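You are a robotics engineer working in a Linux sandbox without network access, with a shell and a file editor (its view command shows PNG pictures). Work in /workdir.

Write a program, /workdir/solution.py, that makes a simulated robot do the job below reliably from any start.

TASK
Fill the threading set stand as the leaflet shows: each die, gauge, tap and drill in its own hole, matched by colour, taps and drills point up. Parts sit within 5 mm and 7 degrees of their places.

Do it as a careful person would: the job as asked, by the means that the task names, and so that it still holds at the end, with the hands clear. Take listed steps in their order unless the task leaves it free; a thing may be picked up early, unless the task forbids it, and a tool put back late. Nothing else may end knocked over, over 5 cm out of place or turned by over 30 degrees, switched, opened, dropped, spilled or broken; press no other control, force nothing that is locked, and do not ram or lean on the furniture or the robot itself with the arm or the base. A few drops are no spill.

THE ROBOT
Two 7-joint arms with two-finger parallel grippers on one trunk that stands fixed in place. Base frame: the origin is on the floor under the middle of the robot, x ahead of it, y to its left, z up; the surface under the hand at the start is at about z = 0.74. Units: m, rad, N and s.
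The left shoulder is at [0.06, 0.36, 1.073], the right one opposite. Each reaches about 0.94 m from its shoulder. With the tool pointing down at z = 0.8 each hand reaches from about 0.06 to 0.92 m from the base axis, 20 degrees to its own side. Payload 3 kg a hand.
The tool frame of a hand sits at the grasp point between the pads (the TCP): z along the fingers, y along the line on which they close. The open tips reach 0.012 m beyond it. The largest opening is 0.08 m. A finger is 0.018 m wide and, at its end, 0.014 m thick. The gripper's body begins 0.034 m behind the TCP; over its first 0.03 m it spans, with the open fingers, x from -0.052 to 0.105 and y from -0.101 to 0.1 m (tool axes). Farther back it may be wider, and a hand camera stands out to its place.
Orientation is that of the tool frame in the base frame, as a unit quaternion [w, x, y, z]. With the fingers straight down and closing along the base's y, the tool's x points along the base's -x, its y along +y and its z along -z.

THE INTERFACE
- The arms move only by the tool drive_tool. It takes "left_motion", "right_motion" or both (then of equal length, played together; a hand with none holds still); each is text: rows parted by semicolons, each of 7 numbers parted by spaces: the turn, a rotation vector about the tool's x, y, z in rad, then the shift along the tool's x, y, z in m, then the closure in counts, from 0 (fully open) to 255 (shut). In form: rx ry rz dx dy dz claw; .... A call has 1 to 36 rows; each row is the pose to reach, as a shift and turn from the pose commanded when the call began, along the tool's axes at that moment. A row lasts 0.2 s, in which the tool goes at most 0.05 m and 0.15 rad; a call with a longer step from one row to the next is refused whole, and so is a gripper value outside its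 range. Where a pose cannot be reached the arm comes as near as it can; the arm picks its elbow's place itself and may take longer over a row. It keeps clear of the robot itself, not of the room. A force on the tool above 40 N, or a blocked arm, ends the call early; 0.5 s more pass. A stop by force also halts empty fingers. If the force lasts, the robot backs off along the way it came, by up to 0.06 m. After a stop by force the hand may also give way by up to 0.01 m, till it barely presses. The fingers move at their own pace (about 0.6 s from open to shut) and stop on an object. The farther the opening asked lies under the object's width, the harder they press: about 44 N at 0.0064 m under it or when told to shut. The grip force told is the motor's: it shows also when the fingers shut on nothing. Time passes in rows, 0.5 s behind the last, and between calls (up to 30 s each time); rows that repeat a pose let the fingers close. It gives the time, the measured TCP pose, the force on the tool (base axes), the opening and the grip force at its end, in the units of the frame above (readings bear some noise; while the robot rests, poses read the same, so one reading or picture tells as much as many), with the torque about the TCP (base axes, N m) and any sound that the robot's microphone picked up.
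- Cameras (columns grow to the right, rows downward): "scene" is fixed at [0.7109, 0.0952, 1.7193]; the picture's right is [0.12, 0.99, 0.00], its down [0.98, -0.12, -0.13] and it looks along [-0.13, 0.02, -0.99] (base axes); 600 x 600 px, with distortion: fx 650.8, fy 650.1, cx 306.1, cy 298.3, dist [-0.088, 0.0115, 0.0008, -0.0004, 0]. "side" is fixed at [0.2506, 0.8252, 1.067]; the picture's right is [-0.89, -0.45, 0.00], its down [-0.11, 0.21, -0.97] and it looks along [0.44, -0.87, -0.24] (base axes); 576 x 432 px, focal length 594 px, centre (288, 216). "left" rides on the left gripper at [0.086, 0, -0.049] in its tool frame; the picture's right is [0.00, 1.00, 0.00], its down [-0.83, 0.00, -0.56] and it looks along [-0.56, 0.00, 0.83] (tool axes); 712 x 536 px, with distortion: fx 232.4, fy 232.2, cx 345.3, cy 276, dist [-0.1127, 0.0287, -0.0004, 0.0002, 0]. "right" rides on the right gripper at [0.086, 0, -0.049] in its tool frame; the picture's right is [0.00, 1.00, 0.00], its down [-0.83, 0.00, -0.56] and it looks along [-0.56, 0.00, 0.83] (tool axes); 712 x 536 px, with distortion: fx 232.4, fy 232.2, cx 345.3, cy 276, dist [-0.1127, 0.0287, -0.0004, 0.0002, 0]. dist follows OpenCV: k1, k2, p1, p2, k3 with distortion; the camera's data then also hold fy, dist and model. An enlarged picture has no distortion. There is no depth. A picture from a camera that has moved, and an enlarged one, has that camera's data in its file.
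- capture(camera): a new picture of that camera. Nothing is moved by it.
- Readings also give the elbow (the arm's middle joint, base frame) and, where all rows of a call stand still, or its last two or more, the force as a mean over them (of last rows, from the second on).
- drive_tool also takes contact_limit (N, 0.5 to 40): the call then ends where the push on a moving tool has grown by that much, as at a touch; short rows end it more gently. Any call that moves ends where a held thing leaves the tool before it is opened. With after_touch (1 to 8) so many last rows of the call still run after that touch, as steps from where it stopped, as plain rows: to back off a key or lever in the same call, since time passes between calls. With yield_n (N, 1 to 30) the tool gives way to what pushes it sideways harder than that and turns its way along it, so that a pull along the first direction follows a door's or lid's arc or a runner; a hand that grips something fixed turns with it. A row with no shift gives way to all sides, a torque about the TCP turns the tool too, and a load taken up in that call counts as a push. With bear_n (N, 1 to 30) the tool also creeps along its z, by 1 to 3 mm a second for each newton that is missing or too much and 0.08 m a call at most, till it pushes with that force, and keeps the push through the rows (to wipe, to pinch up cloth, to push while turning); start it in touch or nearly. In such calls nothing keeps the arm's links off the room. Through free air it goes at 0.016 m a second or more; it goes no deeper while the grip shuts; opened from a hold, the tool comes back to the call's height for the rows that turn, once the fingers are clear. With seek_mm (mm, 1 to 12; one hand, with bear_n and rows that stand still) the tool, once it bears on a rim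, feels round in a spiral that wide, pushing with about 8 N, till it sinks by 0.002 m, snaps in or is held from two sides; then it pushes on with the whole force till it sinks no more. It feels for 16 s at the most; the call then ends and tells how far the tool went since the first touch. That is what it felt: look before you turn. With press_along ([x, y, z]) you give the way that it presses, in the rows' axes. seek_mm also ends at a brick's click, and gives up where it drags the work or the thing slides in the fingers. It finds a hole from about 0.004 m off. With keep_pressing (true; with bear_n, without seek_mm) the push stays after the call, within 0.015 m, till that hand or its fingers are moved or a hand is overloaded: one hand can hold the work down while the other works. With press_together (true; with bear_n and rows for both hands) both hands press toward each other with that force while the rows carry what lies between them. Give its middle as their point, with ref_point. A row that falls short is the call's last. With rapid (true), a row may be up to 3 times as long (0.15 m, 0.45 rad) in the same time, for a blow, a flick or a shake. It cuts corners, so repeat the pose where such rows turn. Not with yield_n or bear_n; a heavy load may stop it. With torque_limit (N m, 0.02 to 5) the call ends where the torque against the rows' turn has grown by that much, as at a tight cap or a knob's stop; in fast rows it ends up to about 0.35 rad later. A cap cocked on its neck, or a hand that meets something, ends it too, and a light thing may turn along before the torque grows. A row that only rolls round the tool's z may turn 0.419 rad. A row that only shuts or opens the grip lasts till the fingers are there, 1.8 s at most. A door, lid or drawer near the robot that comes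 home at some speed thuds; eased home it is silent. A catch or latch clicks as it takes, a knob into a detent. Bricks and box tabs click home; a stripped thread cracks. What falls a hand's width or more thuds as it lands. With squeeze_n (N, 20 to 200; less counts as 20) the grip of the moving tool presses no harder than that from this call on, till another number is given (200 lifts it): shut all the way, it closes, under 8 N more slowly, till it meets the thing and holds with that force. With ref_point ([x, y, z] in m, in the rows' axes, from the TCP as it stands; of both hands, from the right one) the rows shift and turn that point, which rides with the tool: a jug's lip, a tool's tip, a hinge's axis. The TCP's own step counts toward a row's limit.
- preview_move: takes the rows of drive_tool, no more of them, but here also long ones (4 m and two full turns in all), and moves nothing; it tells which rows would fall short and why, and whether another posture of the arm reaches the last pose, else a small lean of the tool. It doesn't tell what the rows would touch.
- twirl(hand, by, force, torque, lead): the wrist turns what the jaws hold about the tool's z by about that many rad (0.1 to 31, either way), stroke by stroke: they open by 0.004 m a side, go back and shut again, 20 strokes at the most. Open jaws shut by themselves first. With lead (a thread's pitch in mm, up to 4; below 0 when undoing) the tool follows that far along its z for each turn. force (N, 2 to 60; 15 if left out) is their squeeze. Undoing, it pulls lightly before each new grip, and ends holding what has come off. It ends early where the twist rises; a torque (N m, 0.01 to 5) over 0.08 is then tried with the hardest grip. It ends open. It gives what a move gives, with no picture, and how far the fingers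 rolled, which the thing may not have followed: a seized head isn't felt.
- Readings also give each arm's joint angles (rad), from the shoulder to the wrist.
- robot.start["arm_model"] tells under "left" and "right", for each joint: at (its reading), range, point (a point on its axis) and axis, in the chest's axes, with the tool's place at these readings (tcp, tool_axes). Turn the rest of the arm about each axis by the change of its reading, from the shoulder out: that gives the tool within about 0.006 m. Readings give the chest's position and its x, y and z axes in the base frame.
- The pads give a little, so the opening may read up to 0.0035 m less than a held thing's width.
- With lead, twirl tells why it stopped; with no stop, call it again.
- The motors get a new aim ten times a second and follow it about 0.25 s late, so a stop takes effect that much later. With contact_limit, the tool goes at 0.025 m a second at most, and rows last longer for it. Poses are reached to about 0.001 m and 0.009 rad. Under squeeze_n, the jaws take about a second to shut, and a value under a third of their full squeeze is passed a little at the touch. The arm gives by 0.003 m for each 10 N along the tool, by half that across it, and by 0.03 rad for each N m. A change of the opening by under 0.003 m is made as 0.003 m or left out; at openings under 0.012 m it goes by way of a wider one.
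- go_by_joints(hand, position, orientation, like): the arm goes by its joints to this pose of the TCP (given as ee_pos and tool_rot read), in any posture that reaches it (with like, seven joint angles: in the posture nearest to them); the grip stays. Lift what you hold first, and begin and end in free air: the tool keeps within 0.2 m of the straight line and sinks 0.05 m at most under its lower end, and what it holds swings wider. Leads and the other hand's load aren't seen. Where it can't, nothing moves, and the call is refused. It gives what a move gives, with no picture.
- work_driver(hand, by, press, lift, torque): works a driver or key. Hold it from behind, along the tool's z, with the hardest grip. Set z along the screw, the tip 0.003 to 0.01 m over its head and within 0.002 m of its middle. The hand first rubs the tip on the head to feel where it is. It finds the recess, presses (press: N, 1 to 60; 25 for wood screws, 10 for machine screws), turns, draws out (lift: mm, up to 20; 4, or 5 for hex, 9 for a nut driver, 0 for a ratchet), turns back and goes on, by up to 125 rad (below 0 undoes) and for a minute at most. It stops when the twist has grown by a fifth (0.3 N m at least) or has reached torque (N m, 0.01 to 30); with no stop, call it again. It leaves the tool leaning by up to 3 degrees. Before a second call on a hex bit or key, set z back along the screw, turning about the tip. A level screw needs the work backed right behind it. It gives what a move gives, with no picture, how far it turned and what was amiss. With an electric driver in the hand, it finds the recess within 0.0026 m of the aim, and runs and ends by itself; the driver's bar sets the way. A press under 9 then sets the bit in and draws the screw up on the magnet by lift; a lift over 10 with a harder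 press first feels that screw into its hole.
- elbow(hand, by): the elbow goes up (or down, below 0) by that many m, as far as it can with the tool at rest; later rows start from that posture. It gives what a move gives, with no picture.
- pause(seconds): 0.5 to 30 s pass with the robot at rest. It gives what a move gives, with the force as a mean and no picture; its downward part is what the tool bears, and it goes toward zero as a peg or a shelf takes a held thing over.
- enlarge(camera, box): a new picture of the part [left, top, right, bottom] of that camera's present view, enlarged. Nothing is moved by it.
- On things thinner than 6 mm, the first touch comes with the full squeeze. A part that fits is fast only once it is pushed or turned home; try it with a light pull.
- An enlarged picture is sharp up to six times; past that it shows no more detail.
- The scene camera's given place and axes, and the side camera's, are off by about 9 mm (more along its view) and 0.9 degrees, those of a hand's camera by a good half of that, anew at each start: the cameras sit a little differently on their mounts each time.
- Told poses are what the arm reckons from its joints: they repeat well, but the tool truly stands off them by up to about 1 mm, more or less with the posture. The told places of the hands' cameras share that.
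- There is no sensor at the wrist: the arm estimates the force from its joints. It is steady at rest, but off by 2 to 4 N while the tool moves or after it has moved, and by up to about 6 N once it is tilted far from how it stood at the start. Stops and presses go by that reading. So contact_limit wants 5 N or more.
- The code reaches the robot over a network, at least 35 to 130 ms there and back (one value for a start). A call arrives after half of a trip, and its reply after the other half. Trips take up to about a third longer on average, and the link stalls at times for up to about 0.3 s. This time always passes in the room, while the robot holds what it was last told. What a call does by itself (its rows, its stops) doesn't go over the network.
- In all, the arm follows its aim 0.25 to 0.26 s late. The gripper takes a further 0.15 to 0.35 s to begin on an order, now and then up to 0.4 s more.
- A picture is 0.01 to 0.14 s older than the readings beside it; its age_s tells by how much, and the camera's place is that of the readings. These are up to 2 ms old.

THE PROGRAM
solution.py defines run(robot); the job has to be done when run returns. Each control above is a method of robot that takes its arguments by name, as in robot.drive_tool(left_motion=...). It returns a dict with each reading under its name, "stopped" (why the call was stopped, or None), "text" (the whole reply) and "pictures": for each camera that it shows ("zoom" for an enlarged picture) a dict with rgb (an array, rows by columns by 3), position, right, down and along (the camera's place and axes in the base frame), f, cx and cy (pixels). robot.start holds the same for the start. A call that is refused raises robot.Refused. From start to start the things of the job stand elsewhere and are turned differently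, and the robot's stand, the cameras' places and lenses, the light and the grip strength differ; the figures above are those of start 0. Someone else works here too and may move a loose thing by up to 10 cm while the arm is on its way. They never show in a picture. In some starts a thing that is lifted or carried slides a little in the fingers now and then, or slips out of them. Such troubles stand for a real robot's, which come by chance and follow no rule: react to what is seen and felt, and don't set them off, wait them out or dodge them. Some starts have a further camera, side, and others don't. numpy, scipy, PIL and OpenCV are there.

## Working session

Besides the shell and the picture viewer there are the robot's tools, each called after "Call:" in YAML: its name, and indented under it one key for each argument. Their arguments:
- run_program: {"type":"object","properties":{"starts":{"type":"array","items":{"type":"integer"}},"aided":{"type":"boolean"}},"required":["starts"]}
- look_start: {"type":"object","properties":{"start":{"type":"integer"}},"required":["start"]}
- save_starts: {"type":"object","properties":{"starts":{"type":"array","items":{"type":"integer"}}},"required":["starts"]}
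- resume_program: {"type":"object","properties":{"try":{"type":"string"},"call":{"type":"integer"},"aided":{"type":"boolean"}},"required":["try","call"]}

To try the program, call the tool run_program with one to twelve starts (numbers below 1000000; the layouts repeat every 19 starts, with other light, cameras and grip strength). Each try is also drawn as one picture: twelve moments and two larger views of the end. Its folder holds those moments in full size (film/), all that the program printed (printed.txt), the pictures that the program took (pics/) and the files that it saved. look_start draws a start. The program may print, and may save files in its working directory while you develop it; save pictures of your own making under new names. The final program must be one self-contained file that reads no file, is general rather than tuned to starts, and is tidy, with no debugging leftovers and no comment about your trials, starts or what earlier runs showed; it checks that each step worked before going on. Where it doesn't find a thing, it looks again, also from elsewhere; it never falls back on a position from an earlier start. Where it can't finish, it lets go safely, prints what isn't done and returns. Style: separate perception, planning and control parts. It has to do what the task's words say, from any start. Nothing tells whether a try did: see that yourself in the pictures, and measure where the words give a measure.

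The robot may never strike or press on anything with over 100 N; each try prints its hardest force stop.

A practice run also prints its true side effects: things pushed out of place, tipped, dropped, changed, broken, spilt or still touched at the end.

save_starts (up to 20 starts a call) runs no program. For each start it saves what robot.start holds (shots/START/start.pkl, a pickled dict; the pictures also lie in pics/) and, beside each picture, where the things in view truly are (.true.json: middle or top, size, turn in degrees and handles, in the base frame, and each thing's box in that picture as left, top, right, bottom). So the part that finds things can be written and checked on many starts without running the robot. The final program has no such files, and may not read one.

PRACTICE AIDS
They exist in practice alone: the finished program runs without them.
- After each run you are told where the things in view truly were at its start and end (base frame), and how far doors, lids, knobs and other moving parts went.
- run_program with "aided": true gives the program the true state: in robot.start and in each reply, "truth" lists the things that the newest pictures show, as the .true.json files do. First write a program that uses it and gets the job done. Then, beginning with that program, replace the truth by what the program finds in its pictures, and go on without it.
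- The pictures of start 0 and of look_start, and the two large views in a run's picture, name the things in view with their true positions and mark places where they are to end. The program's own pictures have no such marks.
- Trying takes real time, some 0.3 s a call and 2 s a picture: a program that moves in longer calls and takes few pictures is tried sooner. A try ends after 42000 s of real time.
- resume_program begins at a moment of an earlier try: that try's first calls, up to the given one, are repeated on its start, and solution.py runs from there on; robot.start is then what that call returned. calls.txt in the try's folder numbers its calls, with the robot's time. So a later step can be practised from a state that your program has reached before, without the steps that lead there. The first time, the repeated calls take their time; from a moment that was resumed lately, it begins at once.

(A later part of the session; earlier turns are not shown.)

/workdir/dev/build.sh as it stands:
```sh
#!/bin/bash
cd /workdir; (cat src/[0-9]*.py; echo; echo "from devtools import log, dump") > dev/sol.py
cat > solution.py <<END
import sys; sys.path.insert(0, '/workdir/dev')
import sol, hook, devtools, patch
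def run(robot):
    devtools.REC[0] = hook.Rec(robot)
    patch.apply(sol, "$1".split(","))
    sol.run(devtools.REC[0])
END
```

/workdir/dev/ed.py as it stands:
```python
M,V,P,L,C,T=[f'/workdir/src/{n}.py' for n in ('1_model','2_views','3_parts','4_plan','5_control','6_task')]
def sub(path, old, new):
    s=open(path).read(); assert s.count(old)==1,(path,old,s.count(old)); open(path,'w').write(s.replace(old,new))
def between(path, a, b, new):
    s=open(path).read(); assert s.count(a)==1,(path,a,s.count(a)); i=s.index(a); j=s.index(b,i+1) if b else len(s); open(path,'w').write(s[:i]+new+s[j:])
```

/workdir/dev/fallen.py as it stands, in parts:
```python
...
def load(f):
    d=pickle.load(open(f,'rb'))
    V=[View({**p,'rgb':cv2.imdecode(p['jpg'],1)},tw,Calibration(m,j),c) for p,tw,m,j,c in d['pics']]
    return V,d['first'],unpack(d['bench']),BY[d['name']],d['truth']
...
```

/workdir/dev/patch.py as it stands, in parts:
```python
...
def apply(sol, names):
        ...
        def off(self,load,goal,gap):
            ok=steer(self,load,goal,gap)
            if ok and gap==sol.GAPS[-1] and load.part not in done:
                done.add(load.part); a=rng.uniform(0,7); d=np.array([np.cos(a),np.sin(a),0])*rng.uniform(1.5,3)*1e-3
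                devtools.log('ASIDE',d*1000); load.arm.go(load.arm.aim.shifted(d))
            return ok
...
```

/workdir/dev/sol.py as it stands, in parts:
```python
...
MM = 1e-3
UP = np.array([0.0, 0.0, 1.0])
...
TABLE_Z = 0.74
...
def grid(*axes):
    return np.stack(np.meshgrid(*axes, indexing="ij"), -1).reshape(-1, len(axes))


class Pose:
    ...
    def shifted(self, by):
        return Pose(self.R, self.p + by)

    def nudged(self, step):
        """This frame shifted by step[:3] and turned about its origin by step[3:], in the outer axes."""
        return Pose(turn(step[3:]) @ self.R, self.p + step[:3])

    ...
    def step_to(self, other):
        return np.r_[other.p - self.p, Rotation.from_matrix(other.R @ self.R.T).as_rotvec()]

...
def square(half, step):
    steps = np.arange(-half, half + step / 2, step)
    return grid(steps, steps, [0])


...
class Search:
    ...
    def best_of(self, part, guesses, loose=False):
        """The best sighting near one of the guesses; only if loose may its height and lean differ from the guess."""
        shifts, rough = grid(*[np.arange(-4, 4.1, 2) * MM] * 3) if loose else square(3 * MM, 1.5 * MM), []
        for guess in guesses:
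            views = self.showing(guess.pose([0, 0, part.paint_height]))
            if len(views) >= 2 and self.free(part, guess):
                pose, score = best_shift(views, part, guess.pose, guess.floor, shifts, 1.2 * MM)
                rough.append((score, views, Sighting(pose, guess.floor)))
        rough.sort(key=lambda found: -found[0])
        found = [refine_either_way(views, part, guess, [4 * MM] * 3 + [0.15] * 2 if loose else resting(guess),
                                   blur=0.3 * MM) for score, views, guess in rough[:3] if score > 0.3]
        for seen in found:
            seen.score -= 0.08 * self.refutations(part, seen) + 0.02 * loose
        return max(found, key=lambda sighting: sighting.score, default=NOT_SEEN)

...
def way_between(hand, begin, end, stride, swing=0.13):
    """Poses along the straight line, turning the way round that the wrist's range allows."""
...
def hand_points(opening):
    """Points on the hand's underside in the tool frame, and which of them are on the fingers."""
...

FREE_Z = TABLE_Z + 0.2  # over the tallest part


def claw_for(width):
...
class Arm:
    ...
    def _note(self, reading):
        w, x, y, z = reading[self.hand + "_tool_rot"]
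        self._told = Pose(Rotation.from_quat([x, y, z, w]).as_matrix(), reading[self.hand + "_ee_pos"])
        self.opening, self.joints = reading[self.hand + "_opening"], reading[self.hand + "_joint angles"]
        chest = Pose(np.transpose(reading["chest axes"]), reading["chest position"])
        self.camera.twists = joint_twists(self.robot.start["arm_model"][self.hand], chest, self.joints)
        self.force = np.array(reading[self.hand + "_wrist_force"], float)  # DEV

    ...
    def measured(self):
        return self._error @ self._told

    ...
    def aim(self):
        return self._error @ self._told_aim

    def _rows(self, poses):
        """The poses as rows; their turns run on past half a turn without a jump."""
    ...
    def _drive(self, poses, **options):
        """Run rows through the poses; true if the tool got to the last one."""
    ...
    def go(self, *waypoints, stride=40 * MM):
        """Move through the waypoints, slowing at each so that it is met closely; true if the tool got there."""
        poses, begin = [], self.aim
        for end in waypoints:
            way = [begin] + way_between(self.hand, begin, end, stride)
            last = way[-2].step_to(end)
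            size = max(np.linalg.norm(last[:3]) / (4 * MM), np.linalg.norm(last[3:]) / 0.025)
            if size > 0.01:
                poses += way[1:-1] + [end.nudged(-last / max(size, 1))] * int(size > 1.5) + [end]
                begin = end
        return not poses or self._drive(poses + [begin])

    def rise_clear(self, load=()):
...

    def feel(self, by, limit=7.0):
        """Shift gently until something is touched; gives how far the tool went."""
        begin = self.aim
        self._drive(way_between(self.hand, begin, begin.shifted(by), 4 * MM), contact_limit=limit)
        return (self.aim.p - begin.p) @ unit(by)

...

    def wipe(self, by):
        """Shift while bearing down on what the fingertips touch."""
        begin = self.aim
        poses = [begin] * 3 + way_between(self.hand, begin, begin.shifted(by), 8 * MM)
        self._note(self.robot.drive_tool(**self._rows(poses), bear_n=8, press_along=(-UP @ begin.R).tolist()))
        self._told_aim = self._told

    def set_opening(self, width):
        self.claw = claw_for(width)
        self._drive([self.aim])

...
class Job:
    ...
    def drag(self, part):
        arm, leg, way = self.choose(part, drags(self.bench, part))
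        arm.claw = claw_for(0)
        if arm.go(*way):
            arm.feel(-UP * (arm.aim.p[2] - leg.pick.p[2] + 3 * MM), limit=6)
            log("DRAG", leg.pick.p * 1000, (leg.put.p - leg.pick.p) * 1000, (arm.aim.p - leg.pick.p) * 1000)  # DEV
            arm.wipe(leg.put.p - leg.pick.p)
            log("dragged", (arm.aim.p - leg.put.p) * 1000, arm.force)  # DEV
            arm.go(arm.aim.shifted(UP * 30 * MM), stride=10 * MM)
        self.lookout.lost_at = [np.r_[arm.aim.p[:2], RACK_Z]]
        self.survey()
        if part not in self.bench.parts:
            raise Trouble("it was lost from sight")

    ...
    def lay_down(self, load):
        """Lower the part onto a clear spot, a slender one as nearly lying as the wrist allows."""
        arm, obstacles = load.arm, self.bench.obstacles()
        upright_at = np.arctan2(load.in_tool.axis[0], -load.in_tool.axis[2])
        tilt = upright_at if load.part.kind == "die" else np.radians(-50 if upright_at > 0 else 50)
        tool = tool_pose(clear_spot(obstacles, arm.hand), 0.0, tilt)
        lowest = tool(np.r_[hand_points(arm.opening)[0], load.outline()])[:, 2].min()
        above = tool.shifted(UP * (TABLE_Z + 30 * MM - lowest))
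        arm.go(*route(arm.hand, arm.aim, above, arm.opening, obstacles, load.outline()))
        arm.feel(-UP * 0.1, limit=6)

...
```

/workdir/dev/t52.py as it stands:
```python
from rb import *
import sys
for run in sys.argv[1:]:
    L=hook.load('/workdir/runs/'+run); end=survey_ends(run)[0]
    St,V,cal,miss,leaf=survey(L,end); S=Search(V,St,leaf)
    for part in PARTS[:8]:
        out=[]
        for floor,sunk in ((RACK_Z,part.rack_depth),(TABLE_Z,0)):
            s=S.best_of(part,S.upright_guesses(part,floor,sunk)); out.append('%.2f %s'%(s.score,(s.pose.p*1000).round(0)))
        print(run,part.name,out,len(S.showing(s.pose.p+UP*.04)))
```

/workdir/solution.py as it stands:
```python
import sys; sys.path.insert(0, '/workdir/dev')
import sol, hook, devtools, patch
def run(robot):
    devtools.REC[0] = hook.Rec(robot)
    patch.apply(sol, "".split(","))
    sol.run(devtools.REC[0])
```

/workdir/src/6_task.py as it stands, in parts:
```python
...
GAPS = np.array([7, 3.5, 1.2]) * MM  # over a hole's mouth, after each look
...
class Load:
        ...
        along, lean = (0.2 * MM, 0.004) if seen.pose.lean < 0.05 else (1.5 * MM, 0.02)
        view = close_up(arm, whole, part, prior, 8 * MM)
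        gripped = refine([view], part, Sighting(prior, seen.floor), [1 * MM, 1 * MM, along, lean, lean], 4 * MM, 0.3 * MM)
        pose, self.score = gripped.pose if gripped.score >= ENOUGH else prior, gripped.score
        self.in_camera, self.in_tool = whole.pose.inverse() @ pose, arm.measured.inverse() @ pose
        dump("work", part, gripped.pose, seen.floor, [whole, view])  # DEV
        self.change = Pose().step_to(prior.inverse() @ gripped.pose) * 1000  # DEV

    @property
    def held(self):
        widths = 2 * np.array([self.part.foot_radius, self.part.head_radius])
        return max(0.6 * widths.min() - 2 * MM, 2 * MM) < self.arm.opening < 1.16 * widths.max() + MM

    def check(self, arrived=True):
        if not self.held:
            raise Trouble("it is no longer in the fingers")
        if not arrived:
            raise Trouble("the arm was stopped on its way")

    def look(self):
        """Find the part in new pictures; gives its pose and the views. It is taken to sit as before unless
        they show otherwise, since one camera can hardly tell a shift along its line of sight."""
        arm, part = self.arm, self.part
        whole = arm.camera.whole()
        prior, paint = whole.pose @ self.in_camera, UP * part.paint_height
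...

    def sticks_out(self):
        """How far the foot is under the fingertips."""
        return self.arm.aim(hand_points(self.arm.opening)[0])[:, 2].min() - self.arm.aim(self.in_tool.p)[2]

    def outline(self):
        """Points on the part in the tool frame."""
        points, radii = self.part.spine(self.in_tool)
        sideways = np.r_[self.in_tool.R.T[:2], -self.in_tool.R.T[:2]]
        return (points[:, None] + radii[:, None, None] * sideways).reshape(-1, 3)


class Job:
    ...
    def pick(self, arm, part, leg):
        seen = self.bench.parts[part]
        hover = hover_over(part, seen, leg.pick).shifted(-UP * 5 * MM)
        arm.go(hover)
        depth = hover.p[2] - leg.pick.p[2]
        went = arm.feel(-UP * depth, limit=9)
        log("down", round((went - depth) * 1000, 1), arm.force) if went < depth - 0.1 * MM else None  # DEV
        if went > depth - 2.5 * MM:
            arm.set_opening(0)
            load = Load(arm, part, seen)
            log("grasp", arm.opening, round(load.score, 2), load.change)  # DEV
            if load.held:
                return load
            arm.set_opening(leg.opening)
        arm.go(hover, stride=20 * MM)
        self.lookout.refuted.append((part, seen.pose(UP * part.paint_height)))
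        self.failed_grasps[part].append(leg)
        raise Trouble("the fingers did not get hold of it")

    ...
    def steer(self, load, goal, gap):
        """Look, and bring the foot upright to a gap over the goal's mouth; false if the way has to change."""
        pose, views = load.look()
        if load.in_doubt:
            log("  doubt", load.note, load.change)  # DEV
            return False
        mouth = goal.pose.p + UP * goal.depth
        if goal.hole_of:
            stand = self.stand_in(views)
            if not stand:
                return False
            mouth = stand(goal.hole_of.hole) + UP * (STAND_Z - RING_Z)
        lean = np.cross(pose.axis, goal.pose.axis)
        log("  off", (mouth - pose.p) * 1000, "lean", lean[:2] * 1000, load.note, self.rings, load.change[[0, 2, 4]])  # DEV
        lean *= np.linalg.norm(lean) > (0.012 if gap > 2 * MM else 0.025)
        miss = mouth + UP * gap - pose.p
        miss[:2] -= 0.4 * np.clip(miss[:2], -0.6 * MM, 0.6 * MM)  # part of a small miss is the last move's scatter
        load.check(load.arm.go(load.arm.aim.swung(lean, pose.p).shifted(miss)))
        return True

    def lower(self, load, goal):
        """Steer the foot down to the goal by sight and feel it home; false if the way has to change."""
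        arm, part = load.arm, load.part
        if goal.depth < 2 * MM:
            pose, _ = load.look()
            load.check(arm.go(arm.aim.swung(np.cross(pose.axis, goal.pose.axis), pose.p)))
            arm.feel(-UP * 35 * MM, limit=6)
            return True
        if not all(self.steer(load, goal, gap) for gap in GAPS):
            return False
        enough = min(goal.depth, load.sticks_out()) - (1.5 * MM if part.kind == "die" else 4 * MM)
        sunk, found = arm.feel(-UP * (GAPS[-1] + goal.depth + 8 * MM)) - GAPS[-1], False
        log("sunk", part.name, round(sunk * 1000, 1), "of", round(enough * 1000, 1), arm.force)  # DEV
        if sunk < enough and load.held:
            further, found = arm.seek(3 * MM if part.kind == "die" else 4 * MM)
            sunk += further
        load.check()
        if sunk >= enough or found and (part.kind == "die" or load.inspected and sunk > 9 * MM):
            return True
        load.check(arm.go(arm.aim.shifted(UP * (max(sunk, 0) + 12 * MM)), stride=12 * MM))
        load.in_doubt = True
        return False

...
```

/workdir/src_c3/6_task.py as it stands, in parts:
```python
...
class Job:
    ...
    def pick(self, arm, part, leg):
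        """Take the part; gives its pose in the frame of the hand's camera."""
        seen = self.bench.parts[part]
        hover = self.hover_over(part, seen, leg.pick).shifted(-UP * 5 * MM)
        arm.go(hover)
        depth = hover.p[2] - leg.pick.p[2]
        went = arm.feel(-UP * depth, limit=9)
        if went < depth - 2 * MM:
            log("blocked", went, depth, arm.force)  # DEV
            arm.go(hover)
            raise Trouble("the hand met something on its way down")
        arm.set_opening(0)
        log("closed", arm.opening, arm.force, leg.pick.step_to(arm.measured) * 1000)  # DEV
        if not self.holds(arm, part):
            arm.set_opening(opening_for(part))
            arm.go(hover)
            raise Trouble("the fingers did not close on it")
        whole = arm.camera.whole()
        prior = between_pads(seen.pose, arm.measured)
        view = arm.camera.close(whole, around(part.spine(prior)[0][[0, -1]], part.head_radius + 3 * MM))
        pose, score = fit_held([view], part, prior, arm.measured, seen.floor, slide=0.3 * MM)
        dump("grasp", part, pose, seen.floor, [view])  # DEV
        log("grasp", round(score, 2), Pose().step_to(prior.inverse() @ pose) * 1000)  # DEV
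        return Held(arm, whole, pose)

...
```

View /workdir/v/a.png

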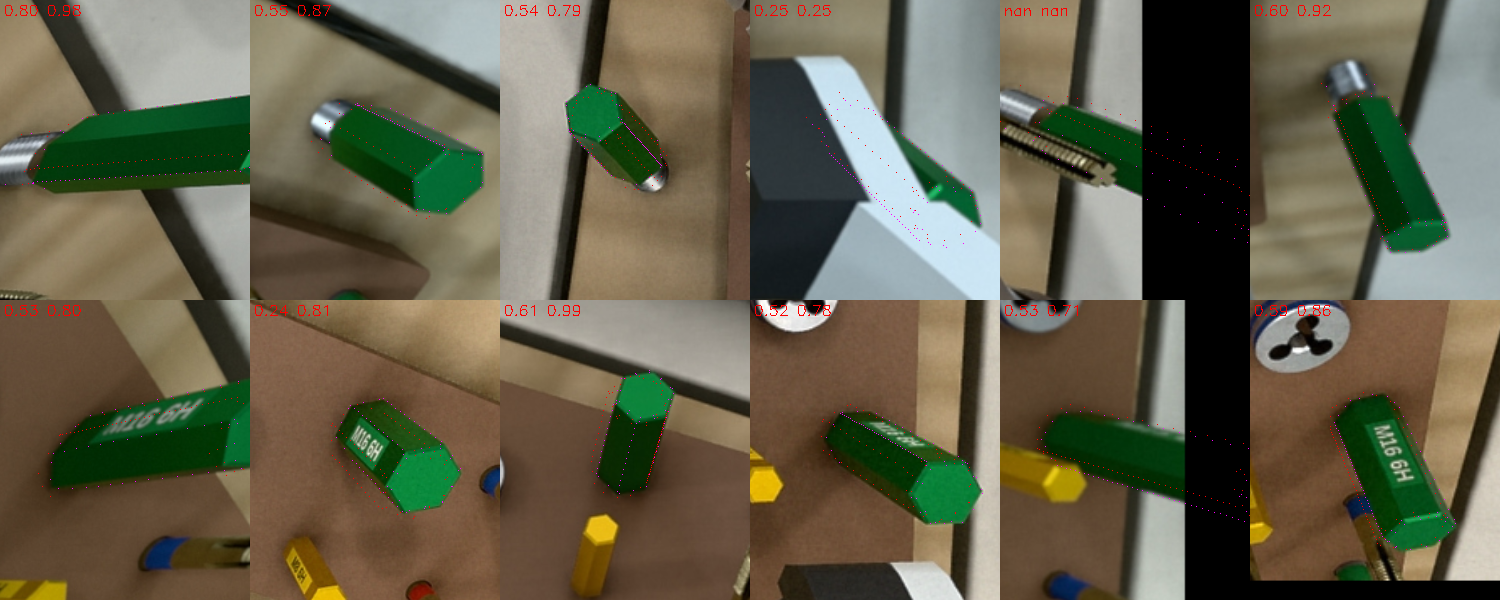

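```bash
cd /workdir/dev && python3 - <<'E'
from ed import *
sub(P,'''        shifts, rough = grid(*[np.arange(-4, 4.1, 2) * MM] * 3) if loose else square(3 * MM, 1.5 * MM), []
''','''        half = 9 * MM if part.kind == "gauge" else 3 * MM  # a guess may be anywhere in a gauge's broad paint
        shifts, rough = grid(*[np.arange(-4, 4.1, 2) * MM] * 3) if loose else square(half, 1.5 * MM), []
''')
sub(C,'''FREE_Z = TABLE_Z + 0.2  # over the tallest part
''','''FREE_Z = TABLE_Z + 0.2  # over the tallest part
SCATTER = np.array([0.7 * MM] * 3 + [0.005] * 3)  # of a resting tool about its commanded pose
''')
sub(C,'''        return not poses or self._drive(poses + [begin])
''','''        if poses:
            if not self._drive(poses + [begin]):
                return False
            miss = self._told_aim.step_to(self._told)  # the commanded pose is never told, so its record would drift
            self._told_aim = self._told_aim.nudged(miss - 0.7 * np.clip(miss, -SCATTER, SCATTER))
        return True
''')
between(C,'    def feel(','    def wipe(','''    def feel(self, by, limit=7.0, stride=4 * MM):
        """Shift gently until something is touched."""
        self._drive(way_between(self.hand, self.aim, self.aim.shifted(by), stride), contact_limit=limit)

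    def _bear(self, poses, **options):
        """Run rows while pressing down lightly; gives why they stopped."""
        down = (-UP @ self.aim.R).tolist()
        reply = self.robot.drive_tool(**self._rows(poses), bear_n=8, press_along=down, **options)
        self._note(reply)
        self._told_aim = self._told
        log("BEAR", reply["stopped"])  # DEV
        return reply["stopped"] or ""

    def seek(self, reach):
        """Bear down on a rim and feel round for the hole; true if it felt like one."""
        return "held from two sides" in self._bear([self.aim] * 2, seek_mm=round(reach / MM))

''')
between(C,'    def wipe(','    def set_opening','''    def wipe(self, by):
        """Shift while bearing down on what the fingertips touch."""
        self._bear([self.aim] * 3 + way_between(self.hand, self.aim, self.aim.shifted(by), 8 * MM))

''')
between(T,'        depth = hover.p[2] - leg.pick.p[2]','            arm.set_opening(0)','''        arm.feel(leg.pick.p - arm.aim.p, limit=9)
        log("down", (arm.measured.p - leg.pick.p) * 1000, arm.force) if np.linalg.norm(arm.measured.p - leg.pick.p) > 1.2 * MM else None  # DEV
        if arm.measured.p[2] < leg.pick.p[2] + 2.5 * MM:
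''')
between(T,'    def sticks_out(','    def outline','''    @property
    def foot(self):
        return self.arm.measured(self.in_tool.p)

    def sticks_out(self):
        """How far the foot is under the fingertips."""
        return self.arm.measured(hand_points(self.arm.opening)[0])[:, 2].min() - self.foot[2]

''')
sub(T,'''        """Look, and bring the foot upright to a gap over the goal's mouth; false if the way has to change."""''','''        """Look, and bring the foot upright to a gap over the goal's mouth.
        Gives the mouth's level, or None if the way has to change."""''')
sub(T,'''            log("  doubt", load.note, load.change)  # DEV
            return False''','''            log("  doubt", load.note, load.change)  # DEV
            return None''')
sub(T,'''            if not stand:
                return False
            mouth''','''            if not stand:
                return None
            mouth''')
sub(T,'''.shifted(miss)))
        return True
''','''.shifted(miss)))
        return mouth[2]
''')
between(T,'        if not all(self.steer(','        load.check(arm.go(arm.aim.shifted(UP * (max(sunk','''        for gap in GAPS:
            mouth = self.steer(load, goal, gap)
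            if mouth is None:
                return False
        die = part.kind == "die"  # its fingers come down on the stand before it is home, and it drops the rest
        enough = min(goal.depth, load.sticks_out()) - (1.5 * MM if die else 4 * MM)
        arm.feel(-UP * (gap + goal.depth + 8 * MM), stride=1 * MM if die else 3 * MM)
        log("sunk", part.name, round((mouth - load.foot[2]) * 1000, 1), "of", round(enough * 1000, 1), arm.force)  # DEV
        found = mouth - load.foot[2] < enough and load.held and arm.seek(3 * MM if die else 4 * MM)
        load.check()
        sunk = mouth - load.foot[2]
        if sunk >= enough or found and (die or load.inspected and sunk > 9 * MM):
            arm.go(arm.aim.shifted(UP * 0.8 * MM * die))
            return True
''')
s=open('patch.py').read().replace("if ok and gap==","if ok is not None and gap=="); open('patch.py','w').write(s)
E
cd .. && bash dev/build.sh && cd dev && python3 t52.py 025_start104 025_start102 | grep gauge; grep -n "def lower" -A32 ../src/6_task.py
```

```text
025_start104 yellow gauge ['0.99 [697. 119. 746.]', '0.81 [697. 119. 741.]'] 6
025_start104 blue gauge ['0.83 [ 693. -295.  746.]', '0.69 [ 695. -297.  741.]'] 6
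025_start104 red gauge ['0.95 [ 685. -244.  746.]', '0.77 [ 686. -244.  741.]'] 6
025_start104 green gauge ['0.79 [767. 241. 746.]', '0.92 [767. 241. 740.]'] 5
025_start102 yellow gauge ['0.99 [649. 207. 746.]', '0.71 [649. 208. 741.]'] 6
025_start102 blue gauge ['0.79 [ 566. -229.  747.]', '0.59 [ 566. -232.  741.]'] 6
025_start102 red gauge ['0.94 [ 573. -178.  746.]', '0.75 [ 573. -178.  741.]'] 6
025_start102 green gauge ['0.89 [648. 259. 747.]', '0.64 [650. 264. 740.]'] 6
557:    def lower(self, load, goal):
558-        """Steer the foot down to the goal by sight and feel it home; false if the way has to change."""
559-        arm, part = load.arm, load.part
560-        if goal.depth < 2 * MM:
561-            pose, _ = load.look()
562-            load.check(arm.go(arm.aim.swung(np.cross(pose.axis, goal.pose.axis), pose.p)))
563-            arm.feel(-UP * 35 * MM, limit=6)
564-            return True
565-        for gap in GAPS:
566-            mouth = self.steer(load, goal, gap)
567-            if mouth is None:
568-                return False
569-        die = part.kind == "die"  # its fingers come down on the stand before it is home, and it drops the rest
570-        enough = min(goal.depth, load.sticks_out()) - (1.5 * MM if die else 4 * MM)
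571-        arm.feel(-UP * (gap + goal.depth + 8 * MM), stride=1 * MM if die else 3 * MM)
572-        log("sunk", part.name, round((mouth - load.foot[2]) * 1000, 1), "of", round(enough * 1000, 1), arm.force)  # DEV
573-        found = mouth - load.foot[2] < enough and load.held and arm.seek(3 * MM if die else 4 * MM)
574-        load.check()
575-        sunk = mouth - load.foot[2]
576-        if sunk >= enough or found and (die or load.inspected and sunk > 9 * MM):
577-            arm.go(arm.aim.shifted(UP * 0.8 * MM * die))
578-            return True
579-        load.check(arm.go(arm.aim.shifted(UP * (max(sunk, 0) + 12 * MM)), stride=12 * MM))
580-        load.in_doubt = True
581-        return False
582-
583-    def set_back(self, load, origin, like):
584-        """Return a part to where it was taken or, failing that, lay it down on the bare table."""
585-        try:
586-            self.bring(load, origin, like)
587-            self.bench.parts[load.part] = origin
588-        except Trouble:
589-            if load.held:
```

```bash
cd /workdir/dev && python3 - <<'E'
from ed import *
sub(C,'def feel(self, by, limit=7.0, stride=4 * MM):','def feel(self, by, limit=6.0, stride=2 * MM):')
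sub(T,'arm.feel(leg.pick.p - arm.aim.p, limit=9)','arm.feel(leg.pick.p - arm.aim.p, limit=9, stride=4 * MM)')
sub(T,'arm.feel(-UP * 35 * MM, limit=6)','arm.feel(-UP * 35 * MM)')
sub(T,'arm.feel(-UP * 0.1, limit=6)','arm.feel(-UP * 0.1)')
sub(T,' + 3 * MM), limit=6)',' + 3 * MM))')
sub(T,'8 * MM), stride=1 * MM if die','8 * MM), limit=7, stride=1 * MM if die')
E
cd .. && bash dev/build.sh && cat > dev/odd.sh <<'E'
#!/bin/bash
# only the unusual lines of runs: odd.sh PREFIX
for d in /workdir/runs/$1*; do echo "== ${d##*/}"; grep -E "STOP|BEAR|TROUBLE|room|NO WAY|DRAG|  at |VIA|NARROW|cannot|RINGS|follow|stand_in|\] down|DROP|ACROSS 0.[0-5]|placed 0.[0-4]|hover 0.[0-4]" $d/dev.txt | sed 's/stopped in row//; s/(the readings.*//; s/; the commanded.*//' | cut -c1-${2:-140}; done
E
rm -rf runs/0{0,1}*/pics runs/02[0-4]*/pics; du -sh runs
```

```text
7.0G	runs
```

Call:
run_program:
  starts: [114,115,116,117,118,119,120,125,132]

```text
start 114: the program ran to its end; ended at 698 s after 689 calls; force stops 0; side effects: none; picture: runs/027_start114/film.png
truly, at the start (base frame, m): threading set stand middle [0.662, 0.131, 0.758], turned 163.0 degrees; yellow-banded round die middle [0.491, -0.094, 0.77], turned -89.0 degrees; thread plug gauge middle [0.667, 0.296, 0.779], turned -90.0 degrees; yellow-banded thread tap middle [0.666, -0.118, 0.78], turned -89.0 degrees; yellow-banded drill bit middle [0.783, 0.296, 0.798], turned -90.0 degrees; blue-banded round die middle [0.609, 0.322, 0.771], turned -90.0 degrees; thread plug gauge middle [0.608, -0.119, 0.781], turned -89.0 degrees; blue-banded thread tap middle [0.725, 0.348, 0.784], turned -90.0 degrees; blue-banded drill bit middle [0.723, -0.065, 0.802], turned -89.0 degrees; red-banded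 round die middle [0.551, 0.322, 0.773], turned -90.0 degrees; thread plug gauge middle [0.607, -0.067, 0.783], turned -89.0 degrees; red-banded thread tap middle [0.725, 0.296, 0.788], turned -90.0 degrees; red-banded drill bit middle [0.724, -0.117, 0.81], turned -89.0 degrees; green-banded round die middle [0.549, -0.093, 0.775], turned -89.0 degrees; thread plug gauge middle [0.663, 0.395, 0.779], turned 135.0 degrees; green-banded thread tap middle [0.665, -0.066, 0.795], turned -89.0 degrees
truly, at the end (base frame, m): threading set stand middle [0.662, 0.131, 0.758], turned 163.0 degrees; yellow-banded round die middle [0.761, 0.155, 0.776], turned -24.0 degrees; thread plug gauge middle [0.747, 0.107, 0.789], turned -125.0 degrees; yellow-banded thread tap middle [0.735, 0.071, 0.79], turned -69.0 degrees; yellow-banded drill bit middle [0.724, 0.035, 0.808], turned -98.0 degrees; blue-banded round die middle [0.706, 0.172, 0.776], turned -145.0 degrees; thread plug gauge middle [0.69, 0.125, 0.791], turned -66.0 degrees; blue-banded thread tap middle [0.68, 0.088, 0.794], turned -168.0 degrees; blue-banded drill bit middle [0.668, 0.052, 0.812], turned -78.0 degrees; red-banded round die middle [0.65, 0.189, 0.778], turned -65.0 degrees; thread plug gauge middle [0.635, 0.141, 0.793], turned 5.0 degrees; red-banded thread tap middle [0.624, 0.105, 0.798], turned -163.0 degrees; red-banded drill bit middle [0.613, 0.07, 0.82], turned -67.0 degrees; green-banded round die middle [0.594, 0.206, 0.78], turned 40.0 degrees; thread plug gauge middle [0.58, 0.158, 0.795], turned -5.0 degrees; green-banded thread tap middle [0.568, 0.122, 0.805], turned -125.0 degrees
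All parts are in their holes.

start 115: the program ran to its end; ended at 723 s after 695 calls; force stops 0; side effects: none; picture: runs/027_start115/film.png
truly, at the start (base frame, m): threading set stand middle [0.631, 0.014, 0.758], turned 167.0 degrees; yellow-banded round die middle [0.551, -0.219, 0.77], turned -84.0 degrees; thread plug gauge middle [0.649, 0.203, 0.779], turned -98.0 degrees; yellow-banded thread tap middle [0.727, -0.225, 0.78], turned -84.0 degrees; yellow-banded drill bit middle [0.764, 0.188, 0.798], turned -98.0 degrees; blue-banded round die middle [0.595, 0.237, 0.771], turned -98.0 degrees; thread plug gauge middle [0.669, -0.232, 0.781], turned -84.0 degrees; blue-banded thread tap middle [0.713, 0.247, 0.784], turned -98.0 degrees; blue-banded drill bit middle [0.778, -0.167, 0.802], turned -84.0 degrees; red-banded round die middle [0.537, 0.245, 0.773], turned -98.0 degrees; thread plug gauge middle [0.663, -0.18, 0.783], turned -84.0 degrees; red-banded thread tap middle [0.706, 0.196, 0.788], turned -98.0 degrees; red-banded drill bit middle [0.784, -0.219, 0.81], turned -84.0 degrees; green-banded round die middle [0.608, -0.212, 0.775], turned -84.0 degrees; thread plug gauge middle [0.656, 0.255, 0.785], turned -98.0 degrees; green-banded thread tap middle [0.721, -0.174, 0.795], turned -84.0 degrees
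truly, at the end (base frame, m): threading set stand middle [0.631, 0.014, 0.758], turned 167.0 degrees; yellow-banded round die middle [0.728, 0.044, 0.776], turned -34.0 degrees; thread plug gauge middle [0.716, -0.004, 0.789], turned -135.0 degrees; yellow-banded thread tap middle [0.708, -0.041, 0.79], turned -64.0 degrees; yellow-banded drill bit middle [0.698, -0.077, 0.808], turned -95.0 degrees; blue-banded round die middle [0.671, 0.059, 0.776], turned -133.0 degrees; thread plug gauge middle [0.66, 0.009, 0.791], turned 0.0 degrees; blue-banded thread tap middle [0.651, -0.028, 0.794], turned -161.0 degrees; blue-banded drill bit middle [0.642, -0.063, 0.812], turned -76.0 degrees; red-banded round die middle [0.615, 0.072, 0.778], turned -78.0 degrees; thread plug gauge middle [0.603, 0.023, 0.793], turned -160.0 degrees; red-banded thread tap middle [0.594, -0.015, 0.798], turned -165.0 degrees; red-banded drill bit middle [0.585, -0.05, 0.82], turned -64.0 degrees; green-banded round die middle [0.558, 0.085, 0.78], turned 6.0 degrees; thread plug gauge middle [0.547, 0.037, 0.795], turned -110.0 degrees; green-banded thread tap middle [0.538, -0.001, 0.805], turned -23.0 degrees
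All parts are in their holes.

start 116: the program ran to its end; ended at 630 s after 690 calls; force stops 0; side effects: none; picture: runs/027_start116/film.png
truly, at the start (base frame, m): threading set stand middle [0.689, 0.01, 0.758], turned -81.0 degrees; yellow-banded round die middle [0.526, -0.222, 0.77], turned -92.0 degrees; thread plug gauge middle [0.584, 0.207, 0.779], turned -96.0 degrees; yellow-banded thread tap middle [0.699, -0.253, 0.78], turned -92.0 degrees; yellow-banded drill bit middle [0.7, 0.195, 0.798], turned -96.0 degrees; blue-banded round die middle [0.529, 0.239, 0.771], turned -96.0 degrees; thread plug gauge middle [0.641, -0.252, 0.781], turned -92.0 degrees; blue-banded thread tap middle [0.647, 0.253, 0.784], turned -96.0 degrees; blue-banded drill bit middle [0.759, -0.203, 0.802], turned -92.0 degrees; red-banded round die middle [0.472, 0.245, 0.773], turned -96.0 degrees; thread plug gauge middle [0.643, -0.2, 0.783], turned -92.0 degrees; red-banded thread tap middle [0.642, 0.201, 0.788], turned -96.0 degrees; red-banded drill bit middle [0.757, -0.255, 0.81], turned -92.0 degrees; green-banded round die middle [0.584, -0.224, 0.775], turned -92.0 degrees; thread plug gauge middle [0.59, 0.259, 0.785], turned -96.0 degrees; green-banded thread tap middle [0.701, -0.201, 0.795], turned -92.0 degrees
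truly, at the end (base frame, m): threading set stand middle [0.689, 0.01, 0.758], turned -81.0 degrees; yellow-banded round die middle [0.624, 0.088, 0.776], turned -61.0 degrees; thread plug gauge middle [0.673, 0.096, 0.789], turned -131.0 degrees; yellow-banded thread tap middle [0.711, 0.101, 0.79], turned -91.0 degrees; yellow-banded drill bit middle [0.748, 0.107, 0.808], turned -99.0 degrees; blue-banded round die middle [0.633, 0.031, 0.776], turned -146.0 degrees; thread plug gauge middle [0.682, 0.038, 0.791], turned -101.0 degrees; blue-banded thread tap middle [0.72, 0.044, 0.794], turned 149.0 degrees; blue-banded drill bit middle [0.756, 0.05, 0.812], turned 50.0 degrees; red-banded round die middle [0.642, -0.026, 0.778], turned -116.0 degrees; thread plug gauge middle [0.691, -0.019, 0.793], turned -165.0 degrees; red-banded thread tap middle [0.728, -0.013, 0.798], turned -96.0 degrees; red-banded drill bit middle [0.765, -0.008, 0.82], turned 37.0 degrees; green-banded round die middle [0.65, -0.084, 0.78], turned -1.0 degrees; thread plug gauge middle [0.7, -0.076, 0.795], turned -141.0 degrees; green-banded thread tap middle [0.737, -0.071, 0.805], turned -77.0 degrees
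All parts are in their holes.

start 117: the program did not end by itself; ended at 43 s after 75 calls; force stops 0; side effects: none; picture: runs/027_start117/film.png
truly, at the start (base frame, m): threading set stand middle [0.779, 0.131, 0.758], turned 87.0 degrees; yellow-banded round die middle [0.554, -0.094, 0.77], turned -95.0 degrees; thread plug gauge middle [0.767, 0.296, 0.779], turned -90.0 degrees; yellow-banded thread tap middle [0.725, -0.134, 0.78], turned -95.0 degrees; yellow-banded drill bit middle [0.883, 0.296, 0.798], turned -90.0 degrees; blue-banded round die middle [0.709, 0.322, 0.771], turned -90.0 degrees; thread plug gauge middle [0.667, -0.13, 0.781], turned -95.0 degrees; blue-banded thread tap middle [0.825, 0.348, 0.784], turned -90.0 degrees; blue-banded drill bit middle [0.787, -0.087, 0.802], turned -95.0 degrees; red-banded round die middle [0.651, 0.322, 0.773], turned -90.0 degrees; thread plug gauge middle [0.672, -0.078, 0.783], turned -95.0 degrees; red-banded thread tap middle [0.825, 0.296, 0.788], turned -90.0 degrees; red-banded drill bit middle [0.783, -0.139, 0.81], turned -95.0 degrees; green-banded round die middle [0.612, -0.099, 0.775], turned -95.0 degrees; thread plug gauge middle [0.777, 0.426, 0.75], turned 8.0 degrees; green-banded thread tap middle [0.729, -0.083, 0.795], turned -95.0 degrees
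truly, at the end (base frame, m): threading set stand middle [0.779, 0.131, 0.758], turned 87.0 degrees; yellow-banded round die middle [0.554, -0.094, 0.77], turned -95.0 degrees; thread plug gauge middle [0.767, 0.296, 0.779], turned -90.0 degrees; yellow-banded thread tap middle [0.725, -0.134, 0.78], turned -95.0 degrees; yellow-banded drill bit middle [0.883, 0.296, 0.798], turned -90.0 degrees; blue-banded round die middle [0.709, 0.322, 0.771], turned -90.0 degrees; thread plug gauge middle [0.667, -0.13, 0.781], turned -95.0 degrees; blue-banded thread tap middle [0.825, 0.348, 0.784], turned -90.0 degrees; blue-banded drill bit middle [0.787, -0.087, 0.802], turned -95.0 degrees; red-banded round die middle [0.651, 0.322, 0.773], turned -90.0 degrees; thread plug gauge middle [0.672, -0.078, 0.783], turned -95.0 degrees; red-banded thread tap middle [0.825, 0.296, 0.788], turned -90.0 degrees; red-banded drill bit middle [0.783, -0.139, 0.81], turned -95.0 degrees; green-banded round die middle [0.612, -0.099, 0.775], turned -95.0 degrees; thread plug gauge middle [0.777, 0.426, 0.75], turned 8.0 degrees; green-banded thread tap middle [0.729, -0.083, 0.795], turned -95.0 degrees

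start 118: the program ran to its end; ended at 698 s after 686 calls; force stops 0; side effects: none; picture: runs/027_start118/film.png
truly, at the start (base frame, m): threading set stand middle [0.587, -0.005, 0.758], turned -175.0 degrees; yellow-banded round die middle [0.487, -0.198, 0.77], turned -90.0 degrees; thread plug gauge middle [0.567, 0.163, 0.779], turned -82.0 degrees; yellow-banded thread tap middle [0.661, -0.224, 0.78], turned -90.0 degrees; yellow-banded drill bit middle [0.682, 0.18, 0.798], turned -82.0 degrees; blue-banded round die middle [0.506, 0.18, 0.771], turned -82.0 degrees; thread plug gauge middle [0.603, -0.224, 0.781], turned -90.0 degrees; blue-banded thread tap middle [0.617, 0.223, 0.784], turned -82.0 degrees; blue-banded drill bit middle [0.719, -0.173, 0.802], turned -90.0 degrees; red-banded round die middle [0.449, 0.172, 0.773], turned -82.0 degrees; thread plug gauge middle [0.603, -0.172, 0.783], turned -90.0 degrees; red-banded thread tap middle [0.624, 0.172, 0.788], turned -82.0 degrees; red-banded drill bit middle [0.719, -0.225, 0.81], turned -90.0 degrees; green-banded round die middle [0.545, -0.198, 0.775], turned -90.0 degrees; thread plug gauge middle [0.743, 0.196, 0.779], turned 135.0 degrees; green-banded thread tap middle [0.661, -0.172, 0.795], turned -90.0 degrees
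truly, at the end (base frame, m): threading set stand middle [0.587, -0.005, 0.758], turned -175.0 degrees; yellow-banded round die middle [0.67, 0.054, 0.776], turned -65.0 degrees; thread plug gauge middle [0.674, 0.004, 0.789], turned -15.0 degrees; yellow-banded thread tap middle [0.677, -0.034, 0.79], turned -45.0 degrees; yellow-banded drill bit middle [0.68, -0.071, 0.808], turned -64.0 degrees; blue-banded round die middle [0.612, 0.049, 0.776], turned -101.0 degrees; thread plug gauge middle [0.616, -0.001, 0.791], turned -90.0 degrees; blue-banded thread tap middle [0.619, -0.038, 0.794], turned -140.0 degrees; blue-banded drill bit middle [0.622, -0.076, 0.812], turned -80.0 degrees; red-banded round die middle [0.554, 0.044, 0.778], turned -32.0 degrees; thread plug gauge middle [0.558, -0.005, 0.793], turned -74.0 degrees; red-banded thread tap middle [0.562, -0.044, 0.798], turned -149.0 degrees; red-banded drill bit middle [0.564, -0.08, 0.82], turned -72.0 degrees; green-banded round die middle [0.496, 0.04, 0.78], turned -175.0 degrees; thread plug gauge middle [0.5, -0.011, 0.795], turned 34.0 degrees; green-banded thread tap middle [0.504, -0.049, 0.805], turned -15.0 degrees
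All parts are in their holes.

start 119: the program ran to its end; ended at 718 s after 695 calls; force stops 0; side effects: none; picture: runs/027_start119/film.png
truly, at the start (base frame, m): threading set stand middle [0.617, 0.008, 0.758], turned -17.0 degrees; yellow-banded round die middle [0.463, -0.188, 0.77], turned -95.0 degrees; thread plug gauge middle [0.656, 0.205, 0.779], turned -86.0 degrees; yellow-banded thread tap middle [0.634, -0.229, 0.78], turned -95.0 degrees; yellow-banded drill bit middle [0.772, 0.214, 0.798], turned -86.0 degrees; blue-banded round die middle [0.596, 0.227, 0.771], turned -86.0 degrees; thread plug gauge middle [0.576, -0.224, 0.781], turned -95.0 degrees; blue-banded thread tap middle [0.71, 0.261, 0.784], turned -86.0 degrees; blue-banded drill bit middle [0.696, -0.182, 0.802], turned -95.0 degrees; red-banded round die middle [0.539, 0.223, 0.773], turned -86.0 degrees; thread plug gauge middle [0.581, -0.172, 0.783], turned -95.0 degrees; red-banded thread tap middle [0.714, 0.209, 0.788], turned -86.0 degrees; red-banded drill bit middle [0.692, -0.234, 0.81], turned -95.0 degrees; green-banded round die middle [0.521, -0.193, 0.775], turned -95.0 degrees; thread plug gauge middle [0.652, 0.257, 0.785], turned -86.0 degrees; green-banded thread tap middle [0.639, -0.177, 0.795], turned -95.0 degrees
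truly, at the end (base frame, m): threading set stand middle [0.617, 0.008, 0.758], turned -17.0 degrees; yellow-banded round die middle [0.518, -0.016, 0.776], turned -65.0 degrees; thread plug gauge middle [0.533, 0.032, 0.789], turned 159.0 degrees; yellow-banded thread tap middle [0.544, 0.069, 0.79], turned -40.0 degrees; yellow-banded drill bit middle [0.555, 0.104, 0.808], turned -90.0 degrees; blue-banded round die middle [0.574, -0.033, 0.776], turned -136.0 degrees; thread plug gauge middle [0.588, 0.015, 0.791], turned -42.0 degrees; blue-banded thread tap middle [0.6, 0.051, 0.794], turned -115.0 degrees; blue-banded drill bit middle [0.61, 0.086, 0.812], turned -63.0 degrees; red-banded round die middle [0.63, -0.05, 0.778], turned -6.0 degrees; thread plug gauge middle [0.644, -0.003, 0.793], turned -120.0 degrees; red-banded thread tap middle [0.654, 0.034, 0.798], turned -163.0 degrees; red-banded drill bit middle [0.666, 0.069, 0.82], turned -60.0 degrees; green-banded round die middle [0.684, -0.068, 0.78], turned 145.0 degrees; thread plug gauge middle [0.699, -0.019, 0.795], turned -137.0 degrees; green-banded thread tap middle [0.711, 0.017, 0.805], turned 1.0 degrees
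All parts are in their holes.

start 120: the program ran to its end; ended at 901 s after 801 calls; force stops 0; side effects: none; picture: runs/027_start120/film.png
truly, at the start (base frame, m): threading set stand middle [0.672, 0.022, 0.758], turned 88.0 degrees; yellow-banded round die middle [0.539, -0.177, 0.77], turned -105.0 degrees; thread plug gauge middle [0.646, 0.21, 0.779], turned -92.0 degrees; yellow-banded thread tap middle [0.7, -0.247, 0.78], turned -105.0 degrees; yellow-banded drill bit middle [0.762, 0.207, 0.798], turned -92.0 degrees; blue-banded round die middle [0.589, 0.238, 0.771], turned -92.0 degrees; thread plug gauge middle [0.644, -0.232, 0.781], turned -105.0 degrees; blue-banded thread tap middle [0.705, 0.261, 0.784], turned -92.0 degrees; blue-banded drill bit middle [0.77, -0.212, 0.802], turned -105.0 degrees; red-banded round die middle [0.531, 0.24, 0.773], turned -92.0 degrees; thread plug gauge middle [0.658, -0.182, 0.783], turned -105.0 degrees; red-banded thread tap middle [0.704, 0.209, 0.788], turned -92.0 degrees; red-banded drill bit middle [0.757, -0.262, 0.81], turned -105.0 degrees; green-banded round die middle [0.595, -0.192, 0.775], turned -105.0 degrees; thread plug gauge middle [0.647, 0.262, 0.785], turned -92.0 degrees; green-banded thread tap middle [0.714, -0.197, 0.795], turned -105.0 degrees
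truly, at the end (base frame, m): threading set stand middle [0.672, 0.022, 0.758], turned 88.0 degrees; yellow-banded round die middle [0.722, -0.067, 0.776], turned -74.0 degrees; thread plug gauge middle [0.672, -0.065, 0.789], turned -138.0 degrees; yellow-banded thread tap middle [0.634, -0.063, 0.79], turned -95.0 degrees; yellow-banded drill bit middle [0.597, -0.062, 0.808], turned -103.0 degrees; blue-banded round die middle [0.724, -0.008, 0.776], turned -147.0 degrees; thread plug gauge middle [0.673, -0.007, 0.791], turned -45.0 degrees; blue-banded thread tap middle [0.635, -0.006, 0.794], turned -39.0 degrees; blue-banded drill bit middle [0.598, -0.004, 0.812], turned -78.0 degrees; red-banded round die middle [0.725, 0.05, 0.778], turned -41.0 degrees; thread plug gauge middle [0.675, 0.052, 0.793], turned -140.0 degrees; red-banded thread tap middle [0.637, 0.052, 0.798], turned -88.0 degrees; red-banded drill bit middle [0.6, 0.054, 0.82], turned -79.0 degrees; green-banded round die middle [0.727, 0.108, 0.78], turned -120.0 degrees; thread plug gauge middle [0.677, 0.109, 0.795], turned -126.0 degrees; green-banded thread tap middle [0.638, 0.11, 0.805], turned 100.0 degrees
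green die: it is not seen where it was put
All parts are in their holes.

start 125: the program did not end by itself; ended at 43 s after 79 calls; force stops 0; side effects: none; picture: runs/027_start125/film.png
truly, at the start (base frame, m): threading set stand middle [0.761, -0.038, 0.758], turned -82.0 degrees; yellow-banded round die middle [0.622, -0.254, 0.77], turned -101.0 degrees; thread plug gauge middle [0.759, 0.136, 0.779], turned -91.0 degrees; yellow-banded thread tap middle [0.788, -0.314, 0.78], turned -101.0 degrees; yellow-banded drill bit middle [0.875, 0.134, 0.798], turned -91.0 degrees; blue-banded round die middle [0.702, 0.163, 0.771], turned -91.0 degrees; thread plug gauge middle [0.731, -0.302, 0.781], turned -101.0 degrees; blue-banded thread tap middle [0.818, 0.187, 0.784], turned -91.0 degrees; blue-banded drill bit middle [0.855, -0.274, 0.802], turned -101.0 degrees; red-banded round die middle [0.644, 0.165, 0.773], turned -91.0 degrees; thread plug gauge middle [0.741, -0.251, 0.783], turned -101.0 degrees; red-banded thread tap middle [0.817, 0.135, 0.788], turned -91.0 degrees; red-banded drill bit middle [0.845, -0.325, 0.81], turned -101.0 degrees; green-banded round die middle [0.679, -0.265, 0.775], turned -101.0 degrees; thread plug gauge middle [0.744, 0.25, 0.779], turned -123.0 degrees; green-banded thread tap middle [0.798, -0.263, 0.795], turned -101.0 degrees
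truly, at the end (base frame, m): threading set stand middle [0.761, -0.038, 0.758], turned -82.0 degrees; yellow-banded round die middle [0.622, -0.254, 0.77], turned -101.0 degrees; thread plug gauge middle [0.759, 0.136, 0.779], turned -91.0 degrees; yellow-banded thread tap middle [0.788, -0.314, 0.78], turned -101.0 degrees; yellow-banded drill bit middle [0.875, 0.134, 0.798], turned -91.0 degrees; blue-banded round die middle [0.702, 0.163, 0.771], turned -91.0 degrees; thread plug gauge middle [0.731, -0.302, 0.781], turned -101.0 degrees; blue-banded thread tap middle [0.818, 0.187, 0.784], turned -91.0 degrees; blue-banded drill bit middle [0.855, -0.274, 0.802], turned -101.0 degrees; red-banded round die middle [0.644, 0.165, 0.773], turned -91.0 degrees; thread plug gauge middle [0.741, -0.251, 0.783], turned -101.0 degrees; red-banded thread tap middle [0.817, 0.135, 0.788], turned -91.0 degrees; red-banded drill bit middle [0.845, -0.325, 0.81], turned -101.0 degrees; green-banded round die middle [0.679, -0.265, 0.775], turned -101.0 degrees; thread plug gauge middle [0.744, 0.25, 0.779], turned -123.0 degrees; green-banded thread tap middle [0.798, -0.263, 0.795], turned -101.0 degrees

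start 132: the program ran to its end; ended at 909 s after 785 calls; force stops 0; side effects: none; picture: runs/027_start132/film.png
truly, at the start (base frame, m): threading set stand middle [0.789, 0.063, 0.758], turned -102.0 degrees; yellow-banded round die middle [0.612, -0.148, 0.77], turned -93.0 degrees; thread plug gauge middle [0.762, 0.239, 0.779], turned -90.0 degrees; yellow-banded thread tap middle [0.785, -0.183, 0.78], turned -93.0 degrees; yellow-banded drill bit middle [0.878, 0.239, 0.798], turned -90.0 degrees; blue-banded round die middle [0.704, 0.266, 0.771], turned -90.0 degrees; thread plug gauge middle [0.727, -0.18, 0.781], turned -93.0 degrees; blue-banded thread tap middle [0.82, 0.291, 0.784], turned -90.0 degrees; blue-banded drill bit middle [0.846, -0.134, 0.802], turned -93.0 degrees; red-banded round die middle [0.646, 0.266, 0.773], turned -90.0 degrees; thread plug gauge middle [0.73, -0.128, 0.783], turned -93.0 degrees; red-banded thread tap middle [0.82, 0.239, 0.788], turned -90.0 degrees; red-banded drill bit middle [0.843, -0.186, 0.81], turned -93.0 degrees; green-banded round die middle [0.67, -0.151, 0.775], turned -93.0 degrees; thread plug gauge middle [0.777, 0.351, 0.779], turned -14.0 degrees; green-banded thread tap middle [0.788, -0.131, 0.795], turned -93.0 degrees
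truly, at the end (base frame, m): threading set stand middle [0.789, 0.063, 0.758], turned -102.0 degrees; yellow-banded round die middle [0.756, 0.16, 0.776], turned -113.0 degrees; thread plug gauge middle [0.805, 0.149, 0.789], turned -75.0 degrees; yellow-banded thread tap middle [0.842, 0.141, 0.79], turned -95.0 degrees; yellow-banded drill bit middle [0.878, 0.133, 0.808], turned -80.0 degrees; blue-banded round die middle [0.745, 0.102, 0.776], turned 175.0 degrees; thread plug gauge middle [0.793, 0.092, 0.791], turned -123.0 degrees; blue-banded thread tap middle [0.83, 0.084, 0.794], turned -24.0 degrees; blue-banded drill bit middle [0.867, 0.076, 0.812], turned -119.0 degrees; red-banded round die middle [0.733, 0.045, 0.778], turned -106.0 degrees; thread plug gauge middle [0.781, 0.036, 0.793], turned -40.0 degrees; red-banded thread tap middle [0.818, 0.028, 0.798], turned -109.0 degrees; red-banded drill bit middle [0.854, 0.019, 0.82], turned -127.0 degrees; green-banded round die middle [0.72, -0.012, 0.78], turned 177.0 degrees; thread plug gauge middle [0.769, -0.021, 0.795], turned -10.0 degrees; green-banded thread tap middle [0.806, -0.029, 0.805], turned -29.0 degrees
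All parts are in their holes.
```

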